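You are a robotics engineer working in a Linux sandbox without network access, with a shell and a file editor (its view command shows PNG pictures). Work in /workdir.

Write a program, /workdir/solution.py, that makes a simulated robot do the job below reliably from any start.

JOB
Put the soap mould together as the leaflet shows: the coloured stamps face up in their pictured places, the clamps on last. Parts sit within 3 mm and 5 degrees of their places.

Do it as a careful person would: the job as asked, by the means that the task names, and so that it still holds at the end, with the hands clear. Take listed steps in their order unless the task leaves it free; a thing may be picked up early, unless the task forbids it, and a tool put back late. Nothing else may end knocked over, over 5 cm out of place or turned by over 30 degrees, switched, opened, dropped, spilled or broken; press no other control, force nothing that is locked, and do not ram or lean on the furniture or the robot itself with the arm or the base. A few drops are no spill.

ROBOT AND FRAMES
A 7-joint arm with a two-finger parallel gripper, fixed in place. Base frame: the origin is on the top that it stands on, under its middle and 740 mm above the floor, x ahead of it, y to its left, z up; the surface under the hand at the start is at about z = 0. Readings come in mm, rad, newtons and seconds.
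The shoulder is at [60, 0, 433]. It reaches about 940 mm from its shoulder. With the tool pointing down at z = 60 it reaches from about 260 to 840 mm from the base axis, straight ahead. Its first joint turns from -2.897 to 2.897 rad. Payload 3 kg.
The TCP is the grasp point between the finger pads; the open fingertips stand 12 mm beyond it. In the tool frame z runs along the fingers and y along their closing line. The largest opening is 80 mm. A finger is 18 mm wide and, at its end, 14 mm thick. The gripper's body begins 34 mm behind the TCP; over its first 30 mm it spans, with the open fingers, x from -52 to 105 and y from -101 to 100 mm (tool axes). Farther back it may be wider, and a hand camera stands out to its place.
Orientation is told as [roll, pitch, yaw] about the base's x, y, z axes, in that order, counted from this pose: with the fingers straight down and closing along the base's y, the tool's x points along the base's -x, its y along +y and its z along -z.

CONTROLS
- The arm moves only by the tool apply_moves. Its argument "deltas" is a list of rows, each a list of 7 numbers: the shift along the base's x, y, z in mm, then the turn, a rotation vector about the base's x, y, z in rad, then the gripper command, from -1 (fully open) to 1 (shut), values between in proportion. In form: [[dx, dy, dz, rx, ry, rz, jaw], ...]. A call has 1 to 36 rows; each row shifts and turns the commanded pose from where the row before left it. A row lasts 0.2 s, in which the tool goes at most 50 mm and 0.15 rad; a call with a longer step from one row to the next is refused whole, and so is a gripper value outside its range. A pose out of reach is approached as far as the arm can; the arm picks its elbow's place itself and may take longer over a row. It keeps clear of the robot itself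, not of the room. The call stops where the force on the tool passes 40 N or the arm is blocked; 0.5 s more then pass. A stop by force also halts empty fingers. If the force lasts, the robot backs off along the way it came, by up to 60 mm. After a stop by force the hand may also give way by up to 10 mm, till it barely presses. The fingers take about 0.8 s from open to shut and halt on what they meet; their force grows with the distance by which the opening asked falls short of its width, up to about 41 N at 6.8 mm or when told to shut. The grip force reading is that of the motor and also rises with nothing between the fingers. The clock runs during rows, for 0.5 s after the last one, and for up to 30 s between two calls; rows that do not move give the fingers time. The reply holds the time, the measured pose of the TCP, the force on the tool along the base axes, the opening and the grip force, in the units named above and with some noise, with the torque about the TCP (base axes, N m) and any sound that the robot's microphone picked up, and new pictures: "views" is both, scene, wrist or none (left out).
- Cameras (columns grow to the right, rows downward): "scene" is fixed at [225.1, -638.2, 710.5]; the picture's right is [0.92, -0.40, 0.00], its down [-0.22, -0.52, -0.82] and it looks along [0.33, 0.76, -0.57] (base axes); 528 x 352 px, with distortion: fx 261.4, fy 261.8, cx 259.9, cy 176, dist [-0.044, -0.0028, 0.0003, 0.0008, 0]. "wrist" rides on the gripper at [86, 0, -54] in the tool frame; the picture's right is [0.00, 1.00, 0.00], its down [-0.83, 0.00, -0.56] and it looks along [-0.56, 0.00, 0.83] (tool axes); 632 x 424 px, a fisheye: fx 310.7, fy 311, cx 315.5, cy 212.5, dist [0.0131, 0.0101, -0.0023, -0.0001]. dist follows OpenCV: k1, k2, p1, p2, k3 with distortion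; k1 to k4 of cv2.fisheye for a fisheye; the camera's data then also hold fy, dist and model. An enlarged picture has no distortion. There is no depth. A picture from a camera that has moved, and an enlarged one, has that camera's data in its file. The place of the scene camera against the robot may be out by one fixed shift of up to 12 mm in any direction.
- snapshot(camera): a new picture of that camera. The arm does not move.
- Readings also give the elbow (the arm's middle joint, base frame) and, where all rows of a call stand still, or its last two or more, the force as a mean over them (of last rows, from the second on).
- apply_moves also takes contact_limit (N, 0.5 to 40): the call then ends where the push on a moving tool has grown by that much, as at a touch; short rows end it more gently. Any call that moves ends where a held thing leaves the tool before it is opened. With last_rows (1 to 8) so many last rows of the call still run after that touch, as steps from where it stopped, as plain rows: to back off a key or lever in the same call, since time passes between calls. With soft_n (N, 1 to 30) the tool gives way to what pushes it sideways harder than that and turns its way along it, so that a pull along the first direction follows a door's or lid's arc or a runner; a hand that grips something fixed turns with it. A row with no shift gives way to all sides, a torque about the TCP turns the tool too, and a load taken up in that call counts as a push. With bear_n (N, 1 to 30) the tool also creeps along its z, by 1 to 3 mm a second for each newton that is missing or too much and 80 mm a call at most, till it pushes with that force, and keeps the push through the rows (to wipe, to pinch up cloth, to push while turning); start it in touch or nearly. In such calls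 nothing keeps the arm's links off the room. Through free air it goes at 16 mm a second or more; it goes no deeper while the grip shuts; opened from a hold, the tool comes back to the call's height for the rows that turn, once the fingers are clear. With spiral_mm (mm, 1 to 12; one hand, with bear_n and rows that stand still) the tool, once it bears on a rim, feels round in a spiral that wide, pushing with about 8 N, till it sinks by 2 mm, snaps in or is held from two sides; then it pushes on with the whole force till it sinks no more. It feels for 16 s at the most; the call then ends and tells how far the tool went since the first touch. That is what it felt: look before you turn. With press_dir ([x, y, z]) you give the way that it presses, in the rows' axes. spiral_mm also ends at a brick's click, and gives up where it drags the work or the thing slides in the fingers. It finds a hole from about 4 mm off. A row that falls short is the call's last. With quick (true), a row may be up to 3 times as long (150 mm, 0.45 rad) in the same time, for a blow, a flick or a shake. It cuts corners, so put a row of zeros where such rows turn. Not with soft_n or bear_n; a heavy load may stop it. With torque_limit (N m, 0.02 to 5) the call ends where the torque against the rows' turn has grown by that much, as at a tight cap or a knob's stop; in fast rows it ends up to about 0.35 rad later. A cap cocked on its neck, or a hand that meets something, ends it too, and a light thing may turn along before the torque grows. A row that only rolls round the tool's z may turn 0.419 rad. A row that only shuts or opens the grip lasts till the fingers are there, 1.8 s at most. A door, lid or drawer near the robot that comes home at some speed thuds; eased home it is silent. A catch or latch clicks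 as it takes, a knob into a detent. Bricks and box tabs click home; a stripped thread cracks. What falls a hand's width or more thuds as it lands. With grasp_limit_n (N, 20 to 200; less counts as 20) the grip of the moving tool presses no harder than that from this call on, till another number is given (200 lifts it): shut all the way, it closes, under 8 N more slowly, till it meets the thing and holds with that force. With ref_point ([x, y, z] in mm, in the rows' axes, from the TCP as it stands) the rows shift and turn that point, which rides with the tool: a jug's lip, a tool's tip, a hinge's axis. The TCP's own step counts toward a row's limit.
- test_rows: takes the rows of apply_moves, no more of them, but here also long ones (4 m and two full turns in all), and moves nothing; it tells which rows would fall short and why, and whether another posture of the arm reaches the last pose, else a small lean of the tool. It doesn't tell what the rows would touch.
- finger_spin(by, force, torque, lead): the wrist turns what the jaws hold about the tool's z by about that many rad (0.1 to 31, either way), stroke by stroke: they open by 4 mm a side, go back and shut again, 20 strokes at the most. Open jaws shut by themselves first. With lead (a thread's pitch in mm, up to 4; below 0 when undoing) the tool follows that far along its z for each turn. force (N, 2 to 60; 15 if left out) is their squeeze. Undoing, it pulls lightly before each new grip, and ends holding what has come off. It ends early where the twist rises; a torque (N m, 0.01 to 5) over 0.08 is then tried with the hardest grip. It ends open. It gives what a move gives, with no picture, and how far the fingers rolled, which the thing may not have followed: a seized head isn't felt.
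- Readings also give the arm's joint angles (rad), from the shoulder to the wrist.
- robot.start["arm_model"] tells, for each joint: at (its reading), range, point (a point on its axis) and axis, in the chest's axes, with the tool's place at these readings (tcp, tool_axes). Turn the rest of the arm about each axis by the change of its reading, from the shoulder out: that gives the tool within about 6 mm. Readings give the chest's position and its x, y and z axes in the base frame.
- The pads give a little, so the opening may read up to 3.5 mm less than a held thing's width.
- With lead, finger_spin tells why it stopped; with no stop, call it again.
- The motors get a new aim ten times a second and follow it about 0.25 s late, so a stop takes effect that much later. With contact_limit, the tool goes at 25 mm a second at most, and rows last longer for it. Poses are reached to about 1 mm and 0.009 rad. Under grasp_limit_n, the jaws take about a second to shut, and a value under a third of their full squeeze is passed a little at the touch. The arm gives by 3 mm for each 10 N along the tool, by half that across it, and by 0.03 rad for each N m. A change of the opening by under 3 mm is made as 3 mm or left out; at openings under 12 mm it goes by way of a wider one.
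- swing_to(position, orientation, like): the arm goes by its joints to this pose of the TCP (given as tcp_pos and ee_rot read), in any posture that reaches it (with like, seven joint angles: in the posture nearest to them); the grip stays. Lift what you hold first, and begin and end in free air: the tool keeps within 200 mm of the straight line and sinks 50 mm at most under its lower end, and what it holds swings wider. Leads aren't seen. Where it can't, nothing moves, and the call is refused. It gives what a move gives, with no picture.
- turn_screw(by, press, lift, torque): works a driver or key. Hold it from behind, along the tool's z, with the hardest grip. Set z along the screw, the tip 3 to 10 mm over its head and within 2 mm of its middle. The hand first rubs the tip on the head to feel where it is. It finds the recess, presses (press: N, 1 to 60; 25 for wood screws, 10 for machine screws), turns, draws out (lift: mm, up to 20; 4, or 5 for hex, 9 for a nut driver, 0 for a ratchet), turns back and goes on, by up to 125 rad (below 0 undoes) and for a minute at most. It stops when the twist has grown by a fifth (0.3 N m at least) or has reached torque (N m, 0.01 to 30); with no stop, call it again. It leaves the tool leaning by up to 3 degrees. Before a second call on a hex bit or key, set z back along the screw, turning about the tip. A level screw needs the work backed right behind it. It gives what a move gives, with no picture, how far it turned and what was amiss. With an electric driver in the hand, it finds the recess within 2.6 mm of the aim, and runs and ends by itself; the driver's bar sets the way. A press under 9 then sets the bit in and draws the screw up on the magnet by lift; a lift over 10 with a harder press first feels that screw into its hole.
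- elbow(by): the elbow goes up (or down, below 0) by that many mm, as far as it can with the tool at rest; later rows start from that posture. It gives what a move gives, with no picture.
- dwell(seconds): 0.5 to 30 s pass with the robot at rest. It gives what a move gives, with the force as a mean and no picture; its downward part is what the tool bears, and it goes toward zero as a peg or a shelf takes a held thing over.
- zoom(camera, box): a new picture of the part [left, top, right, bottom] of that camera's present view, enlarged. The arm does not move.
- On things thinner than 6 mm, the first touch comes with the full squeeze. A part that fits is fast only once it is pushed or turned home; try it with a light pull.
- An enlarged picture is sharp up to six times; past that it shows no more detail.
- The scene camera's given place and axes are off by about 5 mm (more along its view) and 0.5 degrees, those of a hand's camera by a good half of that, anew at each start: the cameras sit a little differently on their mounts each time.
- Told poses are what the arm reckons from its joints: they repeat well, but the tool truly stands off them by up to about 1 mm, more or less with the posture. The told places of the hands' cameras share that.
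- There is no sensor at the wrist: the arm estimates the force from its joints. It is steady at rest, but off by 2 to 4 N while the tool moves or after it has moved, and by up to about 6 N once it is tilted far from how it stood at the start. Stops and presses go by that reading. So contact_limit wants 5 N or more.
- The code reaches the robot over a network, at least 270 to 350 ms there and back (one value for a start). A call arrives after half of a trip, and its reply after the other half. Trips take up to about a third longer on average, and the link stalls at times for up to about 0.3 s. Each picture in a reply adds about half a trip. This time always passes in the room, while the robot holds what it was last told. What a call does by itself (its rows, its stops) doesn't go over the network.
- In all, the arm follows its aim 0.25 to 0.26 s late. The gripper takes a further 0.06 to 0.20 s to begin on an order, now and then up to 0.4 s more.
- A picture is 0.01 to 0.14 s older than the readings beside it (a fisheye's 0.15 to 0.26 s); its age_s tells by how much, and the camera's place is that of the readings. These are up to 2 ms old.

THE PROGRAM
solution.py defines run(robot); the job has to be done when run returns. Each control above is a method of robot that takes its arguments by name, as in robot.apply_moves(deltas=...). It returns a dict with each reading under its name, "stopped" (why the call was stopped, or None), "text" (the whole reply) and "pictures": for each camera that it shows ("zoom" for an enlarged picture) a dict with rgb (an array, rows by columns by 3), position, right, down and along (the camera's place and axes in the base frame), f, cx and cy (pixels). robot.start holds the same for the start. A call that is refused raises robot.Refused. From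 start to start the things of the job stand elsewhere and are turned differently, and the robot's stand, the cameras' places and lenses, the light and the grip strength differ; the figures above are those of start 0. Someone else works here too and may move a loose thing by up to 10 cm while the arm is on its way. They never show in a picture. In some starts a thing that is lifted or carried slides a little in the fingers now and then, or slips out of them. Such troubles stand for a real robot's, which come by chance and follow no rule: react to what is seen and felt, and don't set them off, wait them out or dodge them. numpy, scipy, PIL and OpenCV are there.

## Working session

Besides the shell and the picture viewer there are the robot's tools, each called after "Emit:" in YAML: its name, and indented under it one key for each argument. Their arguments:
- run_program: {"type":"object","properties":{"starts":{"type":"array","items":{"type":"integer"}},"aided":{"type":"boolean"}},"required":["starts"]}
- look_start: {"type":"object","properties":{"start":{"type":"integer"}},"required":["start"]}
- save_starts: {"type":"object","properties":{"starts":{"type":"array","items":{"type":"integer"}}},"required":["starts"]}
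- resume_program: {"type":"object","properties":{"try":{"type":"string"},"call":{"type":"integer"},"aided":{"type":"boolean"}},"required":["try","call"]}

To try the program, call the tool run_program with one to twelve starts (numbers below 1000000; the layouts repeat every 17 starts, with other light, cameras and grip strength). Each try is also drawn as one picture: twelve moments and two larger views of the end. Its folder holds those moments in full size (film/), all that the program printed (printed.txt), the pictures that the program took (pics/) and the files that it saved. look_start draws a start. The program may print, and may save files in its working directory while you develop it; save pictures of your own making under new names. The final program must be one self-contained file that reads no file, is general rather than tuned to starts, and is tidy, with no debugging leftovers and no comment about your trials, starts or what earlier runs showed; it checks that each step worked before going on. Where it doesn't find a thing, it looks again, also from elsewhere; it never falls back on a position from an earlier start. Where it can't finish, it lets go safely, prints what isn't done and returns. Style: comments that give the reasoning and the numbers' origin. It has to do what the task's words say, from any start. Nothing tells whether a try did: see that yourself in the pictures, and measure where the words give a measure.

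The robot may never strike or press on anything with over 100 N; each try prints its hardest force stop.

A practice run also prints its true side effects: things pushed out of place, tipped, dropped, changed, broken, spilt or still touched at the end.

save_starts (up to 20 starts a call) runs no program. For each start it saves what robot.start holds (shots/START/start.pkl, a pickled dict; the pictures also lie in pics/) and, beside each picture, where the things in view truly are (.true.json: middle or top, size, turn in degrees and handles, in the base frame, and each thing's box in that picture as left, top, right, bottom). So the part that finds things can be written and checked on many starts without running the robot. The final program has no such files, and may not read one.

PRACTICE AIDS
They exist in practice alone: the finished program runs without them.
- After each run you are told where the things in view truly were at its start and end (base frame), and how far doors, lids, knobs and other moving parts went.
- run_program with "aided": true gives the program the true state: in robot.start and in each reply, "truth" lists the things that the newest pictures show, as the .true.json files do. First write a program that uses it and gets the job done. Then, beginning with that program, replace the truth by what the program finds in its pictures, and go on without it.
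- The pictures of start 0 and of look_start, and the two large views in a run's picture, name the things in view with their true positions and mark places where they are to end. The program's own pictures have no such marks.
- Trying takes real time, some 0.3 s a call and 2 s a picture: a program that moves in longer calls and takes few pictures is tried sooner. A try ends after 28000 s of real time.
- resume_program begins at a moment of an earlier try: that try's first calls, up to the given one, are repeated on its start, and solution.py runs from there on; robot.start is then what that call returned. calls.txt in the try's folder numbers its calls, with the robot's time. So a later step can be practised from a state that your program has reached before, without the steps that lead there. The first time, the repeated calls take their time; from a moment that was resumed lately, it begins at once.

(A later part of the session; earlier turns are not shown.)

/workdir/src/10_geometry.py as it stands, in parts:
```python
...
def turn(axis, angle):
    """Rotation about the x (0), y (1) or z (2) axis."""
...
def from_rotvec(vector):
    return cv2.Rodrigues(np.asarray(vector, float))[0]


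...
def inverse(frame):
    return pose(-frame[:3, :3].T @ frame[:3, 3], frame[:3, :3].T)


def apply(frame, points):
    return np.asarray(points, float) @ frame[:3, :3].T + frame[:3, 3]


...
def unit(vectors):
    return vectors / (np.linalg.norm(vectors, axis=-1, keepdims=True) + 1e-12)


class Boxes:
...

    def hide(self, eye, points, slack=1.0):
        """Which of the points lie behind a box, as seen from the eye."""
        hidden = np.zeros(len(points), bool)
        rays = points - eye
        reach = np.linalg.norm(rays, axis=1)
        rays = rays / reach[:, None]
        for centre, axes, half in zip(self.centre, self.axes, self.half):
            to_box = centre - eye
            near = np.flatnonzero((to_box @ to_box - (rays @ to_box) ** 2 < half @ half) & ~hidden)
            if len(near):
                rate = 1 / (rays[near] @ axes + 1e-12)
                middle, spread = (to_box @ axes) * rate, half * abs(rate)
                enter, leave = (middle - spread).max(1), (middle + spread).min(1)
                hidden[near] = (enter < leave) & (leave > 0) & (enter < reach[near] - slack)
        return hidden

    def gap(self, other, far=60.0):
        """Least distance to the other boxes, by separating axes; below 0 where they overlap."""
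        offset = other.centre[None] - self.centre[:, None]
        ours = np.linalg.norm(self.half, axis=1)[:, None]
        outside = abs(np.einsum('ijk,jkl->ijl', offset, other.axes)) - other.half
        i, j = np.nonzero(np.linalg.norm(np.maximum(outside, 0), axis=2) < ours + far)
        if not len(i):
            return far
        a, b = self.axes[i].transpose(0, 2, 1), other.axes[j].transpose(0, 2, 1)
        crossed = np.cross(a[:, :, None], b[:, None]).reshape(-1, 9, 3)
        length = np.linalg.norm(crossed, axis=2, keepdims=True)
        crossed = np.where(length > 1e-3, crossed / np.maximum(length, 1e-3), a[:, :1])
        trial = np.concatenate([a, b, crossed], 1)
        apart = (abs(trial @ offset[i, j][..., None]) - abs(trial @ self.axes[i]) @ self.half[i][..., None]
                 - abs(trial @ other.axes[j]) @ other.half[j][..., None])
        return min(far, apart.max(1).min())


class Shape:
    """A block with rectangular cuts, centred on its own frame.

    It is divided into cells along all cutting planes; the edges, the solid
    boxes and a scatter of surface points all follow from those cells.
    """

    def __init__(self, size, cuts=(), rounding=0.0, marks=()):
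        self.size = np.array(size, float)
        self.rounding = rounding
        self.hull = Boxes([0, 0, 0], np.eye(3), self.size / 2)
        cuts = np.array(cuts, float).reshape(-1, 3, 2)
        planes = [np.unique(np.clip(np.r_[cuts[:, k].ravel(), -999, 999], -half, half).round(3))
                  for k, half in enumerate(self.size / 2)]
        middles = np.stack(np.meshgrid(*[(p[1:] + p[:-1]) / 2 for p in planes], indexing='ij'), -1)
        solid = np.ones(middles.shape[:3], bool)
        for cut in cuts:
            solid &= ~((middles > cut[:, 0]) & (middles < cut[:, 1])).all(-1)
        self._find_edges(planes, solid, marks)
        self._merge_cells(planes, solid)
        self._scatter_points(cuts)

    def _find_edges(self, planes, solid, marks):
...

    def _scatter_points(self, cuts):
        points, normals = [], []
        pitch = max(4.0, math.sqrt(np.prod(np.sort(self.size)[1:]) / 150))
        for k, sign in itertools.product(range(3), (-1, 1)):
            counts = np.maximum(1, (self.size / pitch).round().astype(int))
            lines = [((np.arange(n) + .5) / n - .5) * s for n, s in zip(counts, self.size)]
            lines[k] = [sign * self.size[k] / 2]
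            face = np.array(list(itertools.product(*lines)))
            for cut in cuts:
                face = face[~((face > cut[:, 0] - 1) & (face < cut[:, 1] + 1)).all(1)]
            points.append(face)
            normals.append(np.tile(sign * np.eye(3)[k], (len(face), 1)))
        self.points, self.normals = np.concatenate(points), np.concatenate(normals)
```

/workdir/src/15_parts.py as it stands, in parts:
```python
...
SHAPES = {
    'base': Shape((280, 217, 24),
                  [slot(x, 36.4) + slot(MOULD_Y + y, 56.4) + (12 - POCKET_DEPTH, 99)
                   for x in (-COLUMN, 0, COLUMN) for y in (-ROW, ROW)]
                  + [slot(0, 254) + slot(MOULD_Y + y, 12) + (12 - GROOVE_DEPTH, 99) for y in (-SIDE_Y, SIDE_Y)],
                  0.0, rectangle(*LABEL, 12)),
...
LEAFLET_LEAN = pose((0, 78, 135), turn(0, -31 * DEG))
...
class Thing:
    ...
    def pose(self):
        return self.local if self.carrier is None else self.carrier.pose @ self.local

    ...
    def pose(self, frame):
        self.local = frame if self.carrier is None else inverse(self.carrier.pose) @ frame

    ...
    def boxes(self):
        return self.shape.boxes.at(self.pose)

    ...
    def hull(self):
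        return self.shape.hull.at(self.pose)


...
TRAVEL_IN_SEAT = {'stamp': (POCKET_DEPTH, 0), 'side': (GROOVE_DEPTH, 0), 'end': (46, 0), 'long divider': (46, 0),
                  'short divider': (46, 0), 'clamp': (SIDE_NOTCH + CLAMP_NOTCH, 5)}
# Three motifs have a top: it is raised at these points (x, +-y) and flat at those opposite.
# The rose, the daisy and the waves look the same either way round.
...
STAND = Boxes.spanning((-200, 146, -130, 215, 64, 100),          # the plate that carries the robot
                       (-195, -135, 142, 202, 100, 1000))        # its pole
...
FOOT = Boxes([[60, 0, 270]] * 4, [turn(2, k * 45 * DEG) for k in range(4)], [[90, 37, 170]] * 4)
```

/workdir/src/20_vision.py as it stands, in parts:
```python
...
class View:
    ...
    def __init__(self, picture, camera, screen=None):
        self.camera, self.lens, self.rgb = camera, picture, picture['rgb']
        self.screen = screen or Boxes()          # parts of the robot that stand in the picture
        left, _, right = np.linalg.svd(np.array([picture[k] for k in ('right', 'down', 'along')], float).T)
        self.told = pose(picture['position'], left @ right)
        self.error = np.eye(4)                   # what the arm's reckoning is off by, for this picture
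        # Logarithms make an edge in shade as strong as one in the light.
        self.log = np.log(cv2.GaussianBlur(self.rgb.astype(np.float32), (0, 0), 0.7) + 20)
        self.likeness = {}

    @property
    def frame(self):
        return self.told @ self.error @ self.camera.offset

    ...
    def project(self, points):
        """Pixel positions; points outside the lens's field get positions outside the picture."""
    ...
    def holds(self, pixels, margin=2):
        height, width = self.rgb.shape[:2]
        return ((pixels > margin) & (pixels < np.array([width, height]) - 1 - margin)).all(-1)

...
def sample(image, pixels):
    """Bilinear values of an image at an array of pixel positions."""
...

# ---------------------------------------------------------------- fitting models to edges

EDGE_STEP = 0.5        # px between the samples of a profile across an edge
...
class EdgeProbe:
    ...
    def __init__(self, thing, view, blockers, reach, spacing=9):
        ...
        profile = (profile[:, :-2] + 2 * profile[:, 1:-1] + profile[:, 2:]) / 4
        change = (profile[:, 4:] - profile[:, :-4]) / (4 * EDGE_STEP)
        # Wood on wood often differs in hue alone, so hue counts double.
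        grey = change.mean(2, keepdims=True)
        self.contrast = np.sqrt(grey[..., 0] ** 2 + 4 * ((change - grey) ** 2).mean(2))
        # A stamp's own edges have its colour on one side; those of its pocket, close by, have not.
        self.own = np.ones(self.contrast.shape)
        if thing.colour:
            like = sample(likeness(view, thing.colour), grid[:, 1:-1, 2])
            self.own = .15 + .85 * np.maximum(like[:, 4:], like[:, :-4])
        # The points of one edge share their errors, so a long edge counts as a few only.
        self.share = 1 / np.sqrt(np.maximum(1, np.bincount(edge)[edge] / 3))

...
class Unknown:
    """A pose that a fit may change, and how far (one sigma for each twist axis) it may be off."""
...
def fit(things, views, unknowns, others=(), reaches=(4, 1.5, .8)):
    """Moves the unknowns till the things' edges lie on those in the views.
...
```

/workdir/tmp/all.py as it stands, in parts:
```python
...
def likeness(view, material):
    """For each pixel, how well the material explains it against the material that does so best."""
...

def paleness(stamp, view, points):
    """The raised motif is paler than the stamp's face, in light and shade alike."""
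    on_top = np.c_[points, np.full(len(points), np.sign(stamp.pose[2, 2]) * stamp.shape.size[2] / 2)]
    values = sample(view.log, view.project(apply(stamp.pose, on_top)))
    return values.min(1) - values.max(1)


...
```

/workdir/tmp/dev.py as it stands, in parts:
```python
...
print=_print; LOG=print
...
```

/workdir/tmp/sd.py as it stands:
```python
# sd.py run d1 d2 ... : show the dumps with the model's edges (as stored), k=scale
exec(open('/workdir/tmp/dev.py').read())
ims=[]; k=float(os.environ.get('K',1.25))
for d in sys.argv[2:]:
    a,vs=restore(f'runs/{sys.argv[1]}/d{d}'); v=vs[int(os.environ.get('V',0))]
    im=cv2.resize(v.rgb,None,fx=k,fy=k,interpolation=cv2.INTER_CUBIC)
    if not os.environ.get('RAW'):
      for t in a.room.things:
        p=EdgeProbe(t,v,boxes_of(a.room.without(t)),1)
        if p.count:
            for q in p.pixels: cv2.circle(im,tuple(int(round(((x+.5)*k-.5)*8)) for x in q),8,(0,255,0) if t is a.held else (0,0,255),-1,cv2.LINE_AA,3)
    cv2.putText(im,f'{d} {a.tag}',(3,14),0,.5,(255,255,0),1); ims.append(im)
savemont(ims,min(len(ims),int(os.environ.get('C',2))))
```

```bash
cd /workdir
python - <<'E'
import json,glob
exec(open('/workdir/tmp/dev.py').read())
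import re
for s,rng in ((53,(36,48)),(60,(196,204))):
    L=open(f'/workdir/runs/020_start{s}/calls.txt').read().splitlines()
    print(s,' | '.join(L[rng[0]:rng[1]]))
E
python tmp/sd.py 020_start53 4 55 58 68 && cp tmp/a.png tmp/b.png; V=0 python tmp/sd.py 020_start60 38 39 41; python tmp/sd.py 020_start51 20; cp tmp/a.png tmp/c.png;  V=0 C=3 K=.85 python tmp/sd.py 020_start60 38 39 41
```

```text
53 37 69.2 s snapshot | 38 71.3 s apply_moves | 39 72.7 s apply_moves | 40 74.5 s apply_moves | 41 76.2 s apply_moves | 42 78.2 s apply_moves | 43 79.9 s swing_to | 44 82.0 s swing_to | 45 82.4 s snapshot | 46 85.7 s swing_to | 47 86.0 s snapshot | 48 89.1 s swing_to
60 197 336.3 s snapshot | 198 339.3 s swing_to | 199 339.6 s snapshot | 200 342.8 s swing_to | 201 343.2 s snapshot | 202 343.9 s zoom | 203 346.3 s swing_to | 204 346.7 s snapshot
```

View /workdir/tmp/b.png

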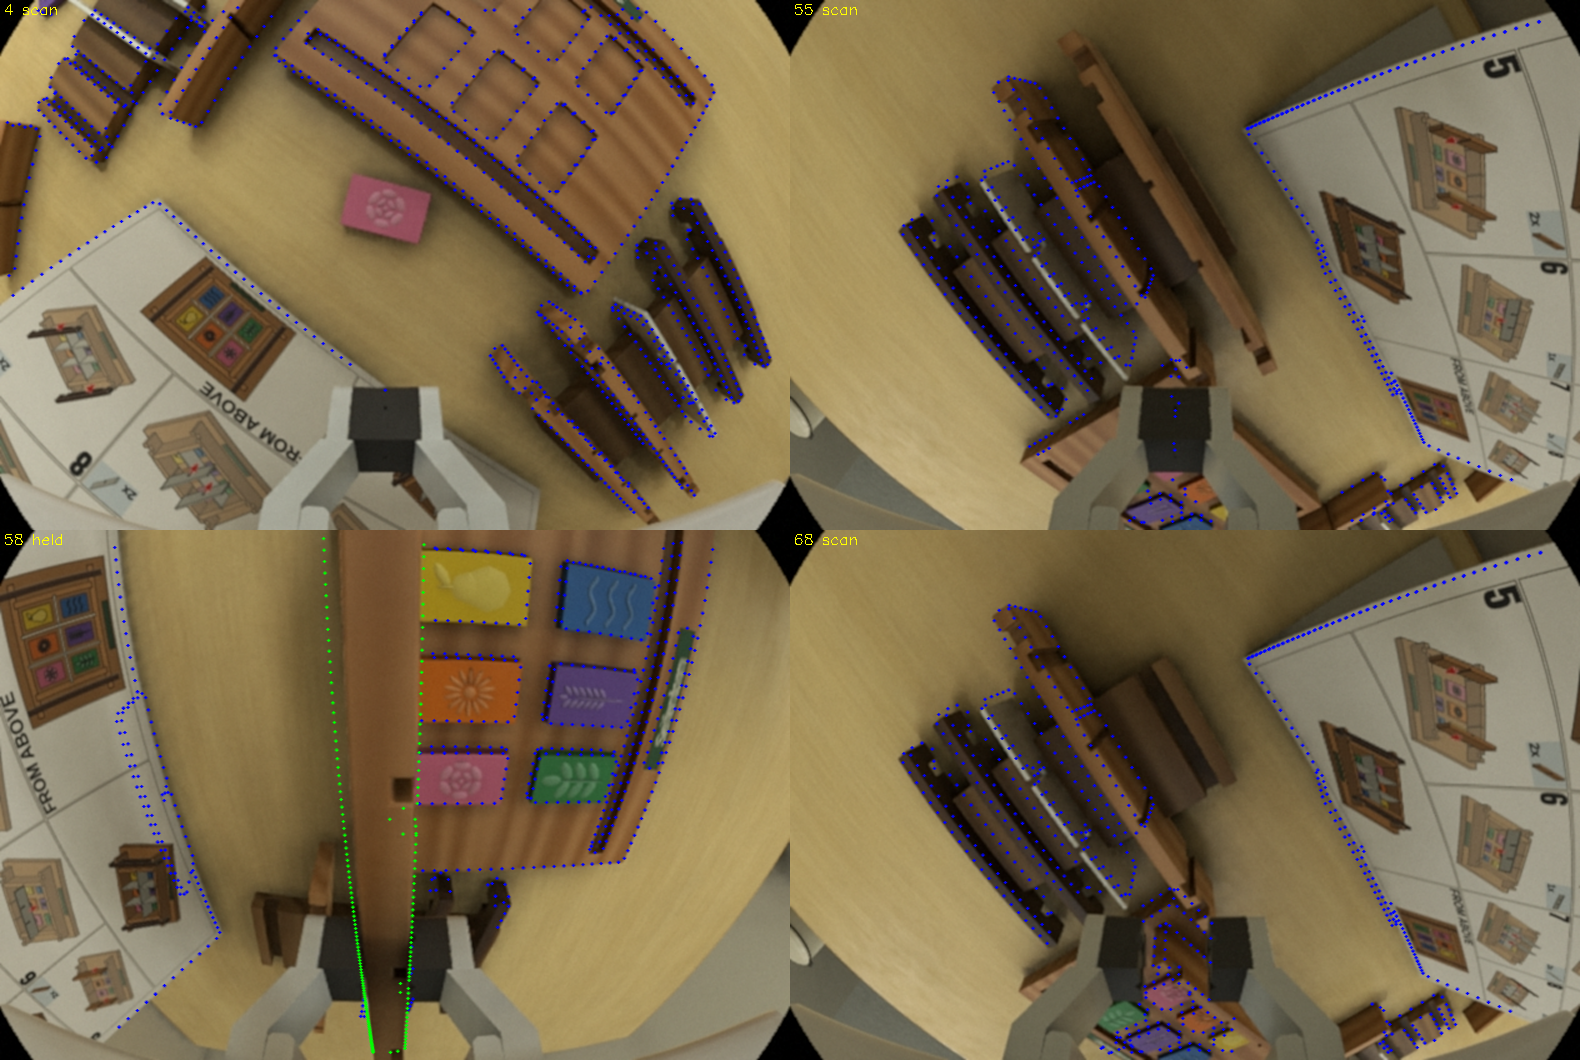

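View /workdir/tmp/a.png

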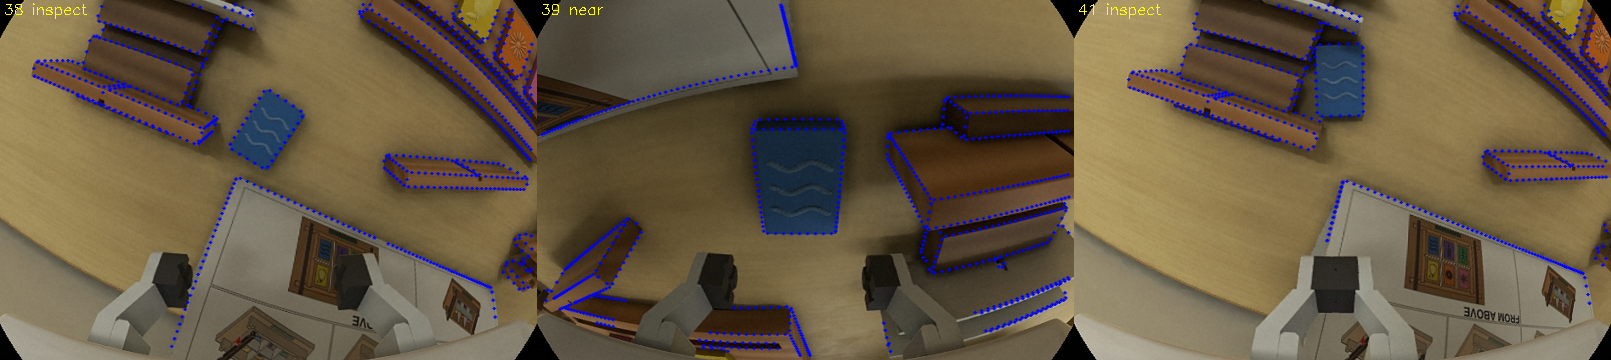

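```bash
cd /workdir && cp -r src tmp/src_v1
python - <<'E'
p='/workdir/src/10_geometry.py'; s=open(p).read()
a=s.index("    def hide(self"); b=s.index("    def gap(self")
s=s[:a]+'''    def cast(self, eye, rays):
        """How far each unit ray goes from the eye before it meets a box."""
        result = np.full(len(rays), np.inf)
        for centre, axes, half in zip(self.centre, self.axes, self.half):
            to_box = centre - eye
            near = np.flatnonzero(to_box @ to_box - (rays @ to_box) ** 2 < half @ half)
            if len(near):
                rate = 1 / (rays[near] @ axes + 1e-12)
                middle, spread = (to_box @ axes) * rate, half * abs(rate)
                enter, leave = (middle - spread).max(1), (middle + spread).min(1)
                result[near] = np.minimum(result[near], np.where((enter < leave) & (leave > 0), enter, np.inf))
        return result

    def hide(self, eye, points):
        """Which of the points lie more than 1 mm behind a box's face, as seen from the eye."""
        return self.cast(eye, unit(points - eye)) < np.linalg.norm(points - eye, axis=1) - 1

'''+s[b:]
s=s.replace('''        self._scatter_points(cuts)
''','').replace("the edges, the solid\n    boxes and a scatter of surface points all follow from those cells.","the edges and the\n    solid boxes both follow from those cells.")
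a=s.index("    def _scatter_points")
s=s[:a]+'''    def corners(self, margin=0.0):
        return np.array(list(itertools.product((-.5, .5), repeat=3))) * (self.size + 2 * margin)

    @functools.cached_property
    def patches(self):
        """The hull's +x, +y and +z faces cut into about 90 patches: their middles, face axes and areas."""
        pitch = math.sqrt(self.size @ np.roll(self.size, 1) / 90)
        counts = np.maximum(1, (self.size / pitch).round().astype(int))
        middles, axes, areas = [], [], []
        for k in range(3):
            lines = [((np.arange(n) + .5) / n - .5) * size for n, size in zip(counts, self.size)]
            lines[k] = [self.size[k] / 2]
            face = list(itertools.product(*lines))
            middles += face
            axes += [k] * len(face)
            areas += [self.size.prod() / self.size[k] / len(face)] * len(face)
        return np.float32(middles), np.array(axes), np.float32(areas)


'''
open(p,'w').write(s)

p='/workdir/src/20_vision.py'; s=open(p).read()
s=s.replace("        self.likeness = {}\n","")
s=s.replace("""            like = sample(likeness(view, thing.colour), grid[:, 1:-1, 2])
""","""            like = likenesses(profile, view.camera.table)[thing.colour]
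""")
s=s.replace('''# ---------------------------------------------------------------- fitting models to edges
''','''# ---------------------------------------------------------------- colours
# A colour is (log red - log green, log green - log blue, log green).  Counted from the table's
# colour it hardly depends on the light or the camera.  For each material: middle and spread.
MATERIALS = {
    'table': ((0, 0, -.1), (.02, .035, .35)),
    'wood': ((.15, .02, -.4), (.03, .045, .3)),
    'rest': ((.08, -.03, -.7), (.025, .04, .25)),
    'dark': ((.07, -.1, -.9), (.03, .05, .25)),
    'white': ((-.1, -.26, -.05), (.04, .07, .35)),
    'pink': ((.3, -.46, -.25), (.1, .08, .35)),
    'orange': ((.35, .23, -.3), (.06, .11, .35)),
    'yellow': ((0, .48, .1), (.04, .16, .35)),
    'green': ((-.48, -.02, 0), (.12, .08, .35)),
    'purple': ((.07, -.74, -.5), (.06, .12, .35)),
    'blue': ((-.45, -.64, -.3), (.12, .1, .35)),
}
# Shade makes the three browns look like each other: (material, what it may look like, how likely).
SHADED = (('wood', 'rest', .7), ('wood', 'dark', .45), ('rest', 'dark', .7), ('dark', 'rest', .6))


def colours_of(log):
    return np.stack([log[..., 0] - log[..., 1], log[..., 1] - log[..., 2], log[..., 1]], -1)


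def table_colour(views):
    """The commonest warm colour in the pictures; floor, walls and paper are greyer than that."""
    colours = np.concatenate([colours_of(view.log[::4, ::4]).reshape(-1, 3) for view in views])
    colours = colours[colours[:, 1] > .23]
    counts, reds, greens = np.histogram2d(colours[:, 0], colours[:, 1], 60, [(-.15, .45), (.2, .8)])
    i, j = np.unravel_index(cv2.GaussianBlur(counts, (0, 0), 1.5).argmax(), counts.shape)
    near = np.hypot(colours[:, 0] - reds[i] - .005, colours[:, 1] - greens[j] - .005) < .04
    return np.median(colours[near], 0)


def likenesses(log, table):
    """For each material, how well (0 to 1) it explains the pixels against the material that does so best."""
    colours = colours_of(log) - table
    misfit = {name: (((colours - np.float32(middle)) / np.float32(spread)) ** 2).sum(-1)
              for name, (middle, spread) in MATERIALS.items()}
    least = np.minimum(np.min(list(misfit.values()), 0), 12)     # beyond 3.5 sigma it is none of them
    plain = {name: np.exp(.5 * (least - value)) for name, value in misfit.items()}
    result = dict(plain)
    for name, other, chance in SHADED:
        result[name] = np.maximum(result[name], chance * plain[other])
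    return result


# ---------------------------------------------------------------- fitting models to edges
''')
s=s.rstrip('\n')+'''


def agreement(thing, probes):
    """The share (0 to 1) of the thing's visible edges that a fit has found."""
    probes = [probe for probe in probes if probe.thing is thing]
    if sum(probe.count for probe in probes) < 8:
        return 0.0
    # Each direction of edges has a say of its own: else the long ones would outvote a plank's ends.
    direction = np.concatenate([abs(np.diff(thing.shape.edge_ends[probe.edge], axis=1)[:, 0]).argmax(1) for probe in probes])
    share = np.concatenate([probe.share for probe in probes])
    return np.average(np.concatenate([probe.agreed for probe in probes]),
                      weights=share / np.sqrt(np.bincount(direction, share)[direction] + 3))


def refine(thing, views, others, reaches, shift, spin, lift=.5, tilt=.003):
    """Fits one thing and returns the agreement.  The sigmas are sideways, about the upright, upward and about the level."""
    up = abs(thing.pose[2, :3]) > .7
    unknown = Unknown(thing, 'local', np.r_[np.where(up, lift, shift), np.where(up, spin, tilt)])
    return agreement(thing, fit([thing], views, [unknown], others, reaches))


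# ---------------------------------------------------------------- motifs

MOTIF_CONTRAST = .07   # half of what the faintest motif shows against its face


'''
old=open('/workdir/src/25_search.py').read()
s+=old[old.index("def paleness("):].rstrip('\n')+'\n\n\n'
open(p,'w').write(s)
E
cat > src/25_search.py <<'E'
# ---------------------------------------------------------------- searching by colour

class Sketch:
    """A view resampled on a grid of directions, beside what the known things should look like in it.

    Where a material explains the picture better than the known things do, something
    unknown of that material stands in the line of sight.
    """
    FOCUS, SHAPE = 150, (232, 340)           # stereographic, at about half the picture's resolution
    MIDDLE = np.array([169.5, 115.5], np.float32)

    def __init__(self, view):
        self.view, self.frame = view, view.frame
        self.eye = self.frame[:3, 3]
        flat = (np.argwhere(np.ones(self.SHAPE))[:, ::-1] - self.MIDDLE) / self.FOCUS
        square = (flat ** 2).sum(1, keepdims=True)
        self.rays = np.c_[4 * flat, 4 - square] / (4 + square) @ self.frame[:3, :3].T
        pixels = view.project(self.eye + 100 * self.rays)
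        self.like = likenesses(sample(view.log, pixels), view.camera.table)
        # What is outside the picture, or behind the hand, is hidden at no distance.
        self.sight = np.where(view.holds(pixels) & np.isinf(view.screen.cast(self.eye, self.rays)),
                              (STAND + FOOT).cast(self.eye, self.rays), 0)
        self.depth = self.agreed = self.owner = None

    def draw(self, outline, things):
        """Begins anew from the table.  NaN stands for a background of unknown colour."""
        to_table = -self.eye[2] / np.minimum(self.rays[:, 2], -1e-6)
        on_table = (inside(outline, self.eye + to_table[:, None] * self.rays) > 0) & (to_table < self.sight)
        self.depth = np.minimum(to_table, self.sight)
        self.agreed = np.where(on_table, self.like['table'], np.nan)
        self.owner = np.zeros(len(self.rays), np.int64)
        for thing in things:
            self.add(thing)

    def add(self, thing):
        near = np.arange(len(self.rays))
        if thing.kind != 'leaflet':
            near = near[thing.hull.cast(self.eye, self.rays) < self.depth]
        depth = thing.boxes.cast(self.eye, self.rays[near])
        depth, near = depth[depth < self.depth[near]], near[depth < self.depth[near]]
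        self.depth[near], self.owner[near] = depth, id(thing)
        self.agreed[near] = np.nan if thing.kind == 'leaflet' else self.like[thing.material][near]

    def gain(self, material):
        """From -1 to 1: how much better the material explains each direction than the known things do."""
        like = self.like[material]
        gain = np.where(np.isnan(self.agreed), np.minimum(like - .5, 0), like - self.agreed)
        return cv2.GaussianBlur(np.float32(gain).reshape(self.SHAPE), (0, 0), .8).ravel()

    def find(self, local):
        """For points in the camera's axes: their directions' indices, their distances, and whether they can be seen."""
        distance = np.sqrt(np.einsum('...k,...k', local, local))
        scale = 2 * self.FOCUS / (local[..., 2] + distance + 1e-3)
        column, row = (np.clip(local[..., k] * scale + self.MIDDLE[k] + .5, 0, self.SHAPE[1 - k] - 1).astype(np.int32)
                       for k in (0, 1))
        index = row * self.SHAPE[1] + column
        return index, distance, distance < self.depth[index] + 4


def inside(outline, points):
    """How far points lie within a convex outline whose corners run anticlockwise."""
    inward = unit(np.roll(outline, -1, 0) - outline)[:, ::-1] * [-1, 1]
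    return (np.asarray(points)[..., :2] @ inward.T - (outline * inward).sum(1)).min(-1)


class Lattice:
    """Points over a part of the table, at the heights where things may be."""
    PITCH = 6

    def __init__(self, sketches, low, high, heights=(4, 10, 20, 32, 44, 58, 74)):
        axes = [np.arange(a, b, self.PITCH) for a, b in zip(low, high)]
        self.points = np.float32(np.stack(np.meshgrid(*axes, heights, indexing='ij'), -1))
        self.sketches = sketches
        self.lookups = [sketch.find(np.float32(apply(inverse(sketch.frame), self.points)))[:2] for sketch in sketches]

    def mean(self, maps, doubt):
        """The maps' mean over the sketches that see each point; nearer ones count more, and few are doubted."""
        total = weights = 0
        for sketch, (index, distance), values in zip(self.sketches, self.lookups, maps):
            weight = (distance < sketch.depth[index] + 4) * np.minimum(450 / distance, 1) ** 2
            total, weights = total + weight * values[index], weights + weight
        return np.float32(total / (weights + doubt))


def silhouette_gain(shape, rotations, positions, sketches, gains):
    """For many poses of a shape: the gain summed over its visible faces, and their area (mm2)."""
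    middles, axes, areas = shape.patches
    total = seen = 0
    for sketch, gain in zip(sketches, gains):
        to_camera = sketch.frame[:3, :3]
        turned, shifts = np.float32(to_camera.T @ rotations), np.float32((positions - sketch.eye) @ to_camera)
        eye = -(shifts[:, None] @ turned)[:, 0]
        # Of two opposite faces, the one towards the eye is taken.
        points = np.where(axes[:, None] == np.arange(3), np.sign(eye)[:, None] * middles, middles)
        index, distance, visible = sketch.find(points @ turned.transpose(0, 2, 1) + shifts[:, None])
        area = visible * areas * np.maximum(abs(eye) - shape.size / 2, 0)[:, axes] / distance
        total, seen = total + (area * gain[index]).sum(1), seen + area.sum(1)
    return total, seen


def hunt(kind, seeds, sketches, gains, random):
    """The poses of a thing, over the seed points, whose silhouettes gain most; the best level one first.

    Thousands of random poses are scored, and the best of them are improved by ever smaller random steps.
    Parts may lie any way up, and aslant; the other things stand as they do.
    """
    shape, is_part = SHAPES[kind], kind in TRAVEL_IN_SEAT
    ways = np.array(WAYS_UP if is_part else [LEAFLET_LEAN[:3, :3] if kind == 'leaflet' else np.eye(3)])
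    count = 4000 if is_part else 1500
    aslant = is_part & (random.random(count) < .4)
    aloft = aslant | (is_part & (random.random(count) < .4))

    def vary(rotations, positions, spin, tilt):
        tilts = random.normal(size=(len(positions), 3)) * tilt[:, None]
        rotations = Rotation.from_rotvec(np.outer(spin, [0, 0, 1])).as_matrix() @ rotations
        return rotations @ Rotation.from_rotvec(tilts).as_matrix()

    def score(rotations, positions, aloft):
        floor = abs(rotations[:, 2]) @ shape.size / 2
        positions[:, 2] = np.where(aloft, np.maximum(positions[:, 2], floor), floor)
        return silhouette_gain(shape, rotations, positions, sketches, gains)[0]

    positions = seeds[random.integers(len(seeds), size=count)].astype(float)
    rotations = vary(ways[random.integers(len(ways), size=count)], positions, random.uniform(0, 2 * math.pi, count), aslant * .3)
    positions -= (rotations @ (random.uniform(-.4, .4, (count, 3)) * shape.size)[..., None])[..., 0]
    scores = score(rotations, positions, aloft)
    best = np.concatenate([np.flatnonzero(group)[np.argsort(-scores[group])[:14]] for group in (~aloft, aloft & ~aslant, aslant)])
    rotations, positions, scores, aslant, aloft = (array[best] for array in (rotations, positions, scores, aslant, aloft))
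    parents, lever = np.repeat(np.arange(len(best)), 16), np.linalg.norm(shape.size) / 3
    for step in np.geomspace(10, 1, 18):
        # Each trial changes only some of the pose, and a long thing shifts and rolls more along itself.
        chosen = random.random((len(parents), 5)) < .5
        shift = random.normal(size=(len(parents), 3)) * chosen[:, :3] * step * np.clip(shape.size / 80, .6, 2)
        moved = positions[parents] + (rotations[parents] @ shift[..., None])[..., 0]
        turned = vary(rotations[parents], moved, random.normal(size=len(parents)) * chosen[:, 3] * step / lever,
                      aslant[parents] * chosen[:, 4] * step / lever)
        rolls = random.normal(size=len(parents)) * aslant[parents] * (random.random(len(parents)) < .4) * step / 30
        turned = turned @ Rotation.from_rotvec(np.outer(rolls, [1, 0, 0])).as_matrix()
        trial = score(turned, moved, aloft[parents])
        winner = trial.reshape(len(best), -1).argmax(1) + 16 * np.arange(len(best))
        better = trial[winner] > scores
        for array, new in ((rotations, turned), (positions, moved), (scores, trial)):
            array[better] = new[winner[better]]
    return [(scores[k], pose(positions[k], rotations[k]))
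            for group in (~aloft, aloft & ~aslant, aslant) if group.any() for k in [np.where(group, scores, -np.inf).argmax()]]


E
python - <<'E'
p='/workdir/src/15_parts.py'; s=open(p).read()
s=s.replace("""# Three motifs have a top""","""WAYS_UP = (turn(1, -math.pi / 2), turn(0, math.pi / 2), np.eye(3))      # these bring a part's x, y or z upward
# Three motifs have a top""")
open(p,'w').write(s)
E
grep -n "corners_of\|evidence\|weigh(\|level_unknown\|\.points\b" src/[3-9]*.py | cut -c1-150
```

```text
src/30_arm.py:40:        self.points = apply(chest, model['point'])
src/30_arm.py:48:        for point, axis, angle in zip(self.points, self.axes, joints - self.at):
src/60_parts.py:35:        close = [self.look_at(apply(found, .7 * corners_of(base.shape)), 290, [twist]) for twist in (-90, 0, 90, 180)]
src/60_parts.py:78:        view = self.look_at(apply(part.pose, corners_of(part.shape, 12)), 210)
src/60_parts.py:96:            close = self.enlarge(view, apply(seen.pose, corners_of(seen.shape)))
src/60_parts.py:97:            weigh(seen, [view, close], room.without(seen), (2, 1), level_unknown(seen, 2, .02, 1, .02))
src/60_parts.py:110:        score = weigh(part, [view], self.room.without(part), (5, 2.5, 1.2), level_unknown(part, 2, .03, 1, .01))
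src/60_parts.py:145:            return evidence(thing, [view], others, probes)[0], thing
src/60_parts.py:174:        return evidence(part or base, [view], self.room.things, probes)[0]
src/60_parts.py:187:            views = [self.look_at(apply(before, corners_of(self.base.shape)), 380, twists) for twists in ((0, 180), (90, -90))]
src/60_parts.py:194:        corners = corners_of(part.shape)
src/95_debug.py:16:            for q,a in zip(view.project(apply(p.thing.pose,p.points)),p.agreed):
```

```bash
cd /workdir && wc -l src/*.py && cat build.sh
```

```text
    19 src/00_head.py
   209 src/10_geometry.py
   160 src/15_parts.py
   325 src/20_vision.py
   147 src/25_search.py
   217 src/27_room.py
   135 src/30_arm.py
   224 src/40_plan.py
   120 src/50_work.py
   355 src/60_parts.py
    12 src/90_job.py
    37 src/95_debug.py
  1960 total
#!/bin/sh
# concatenates the sources; an optional argument replaces the job module (for experiments)
cd /workdir
if [ -n "$1" ]; then cat $(ls src/*.py | grep -v 90_) "$1" > solution.py; else cat src/*.py > solution.py; fi
```

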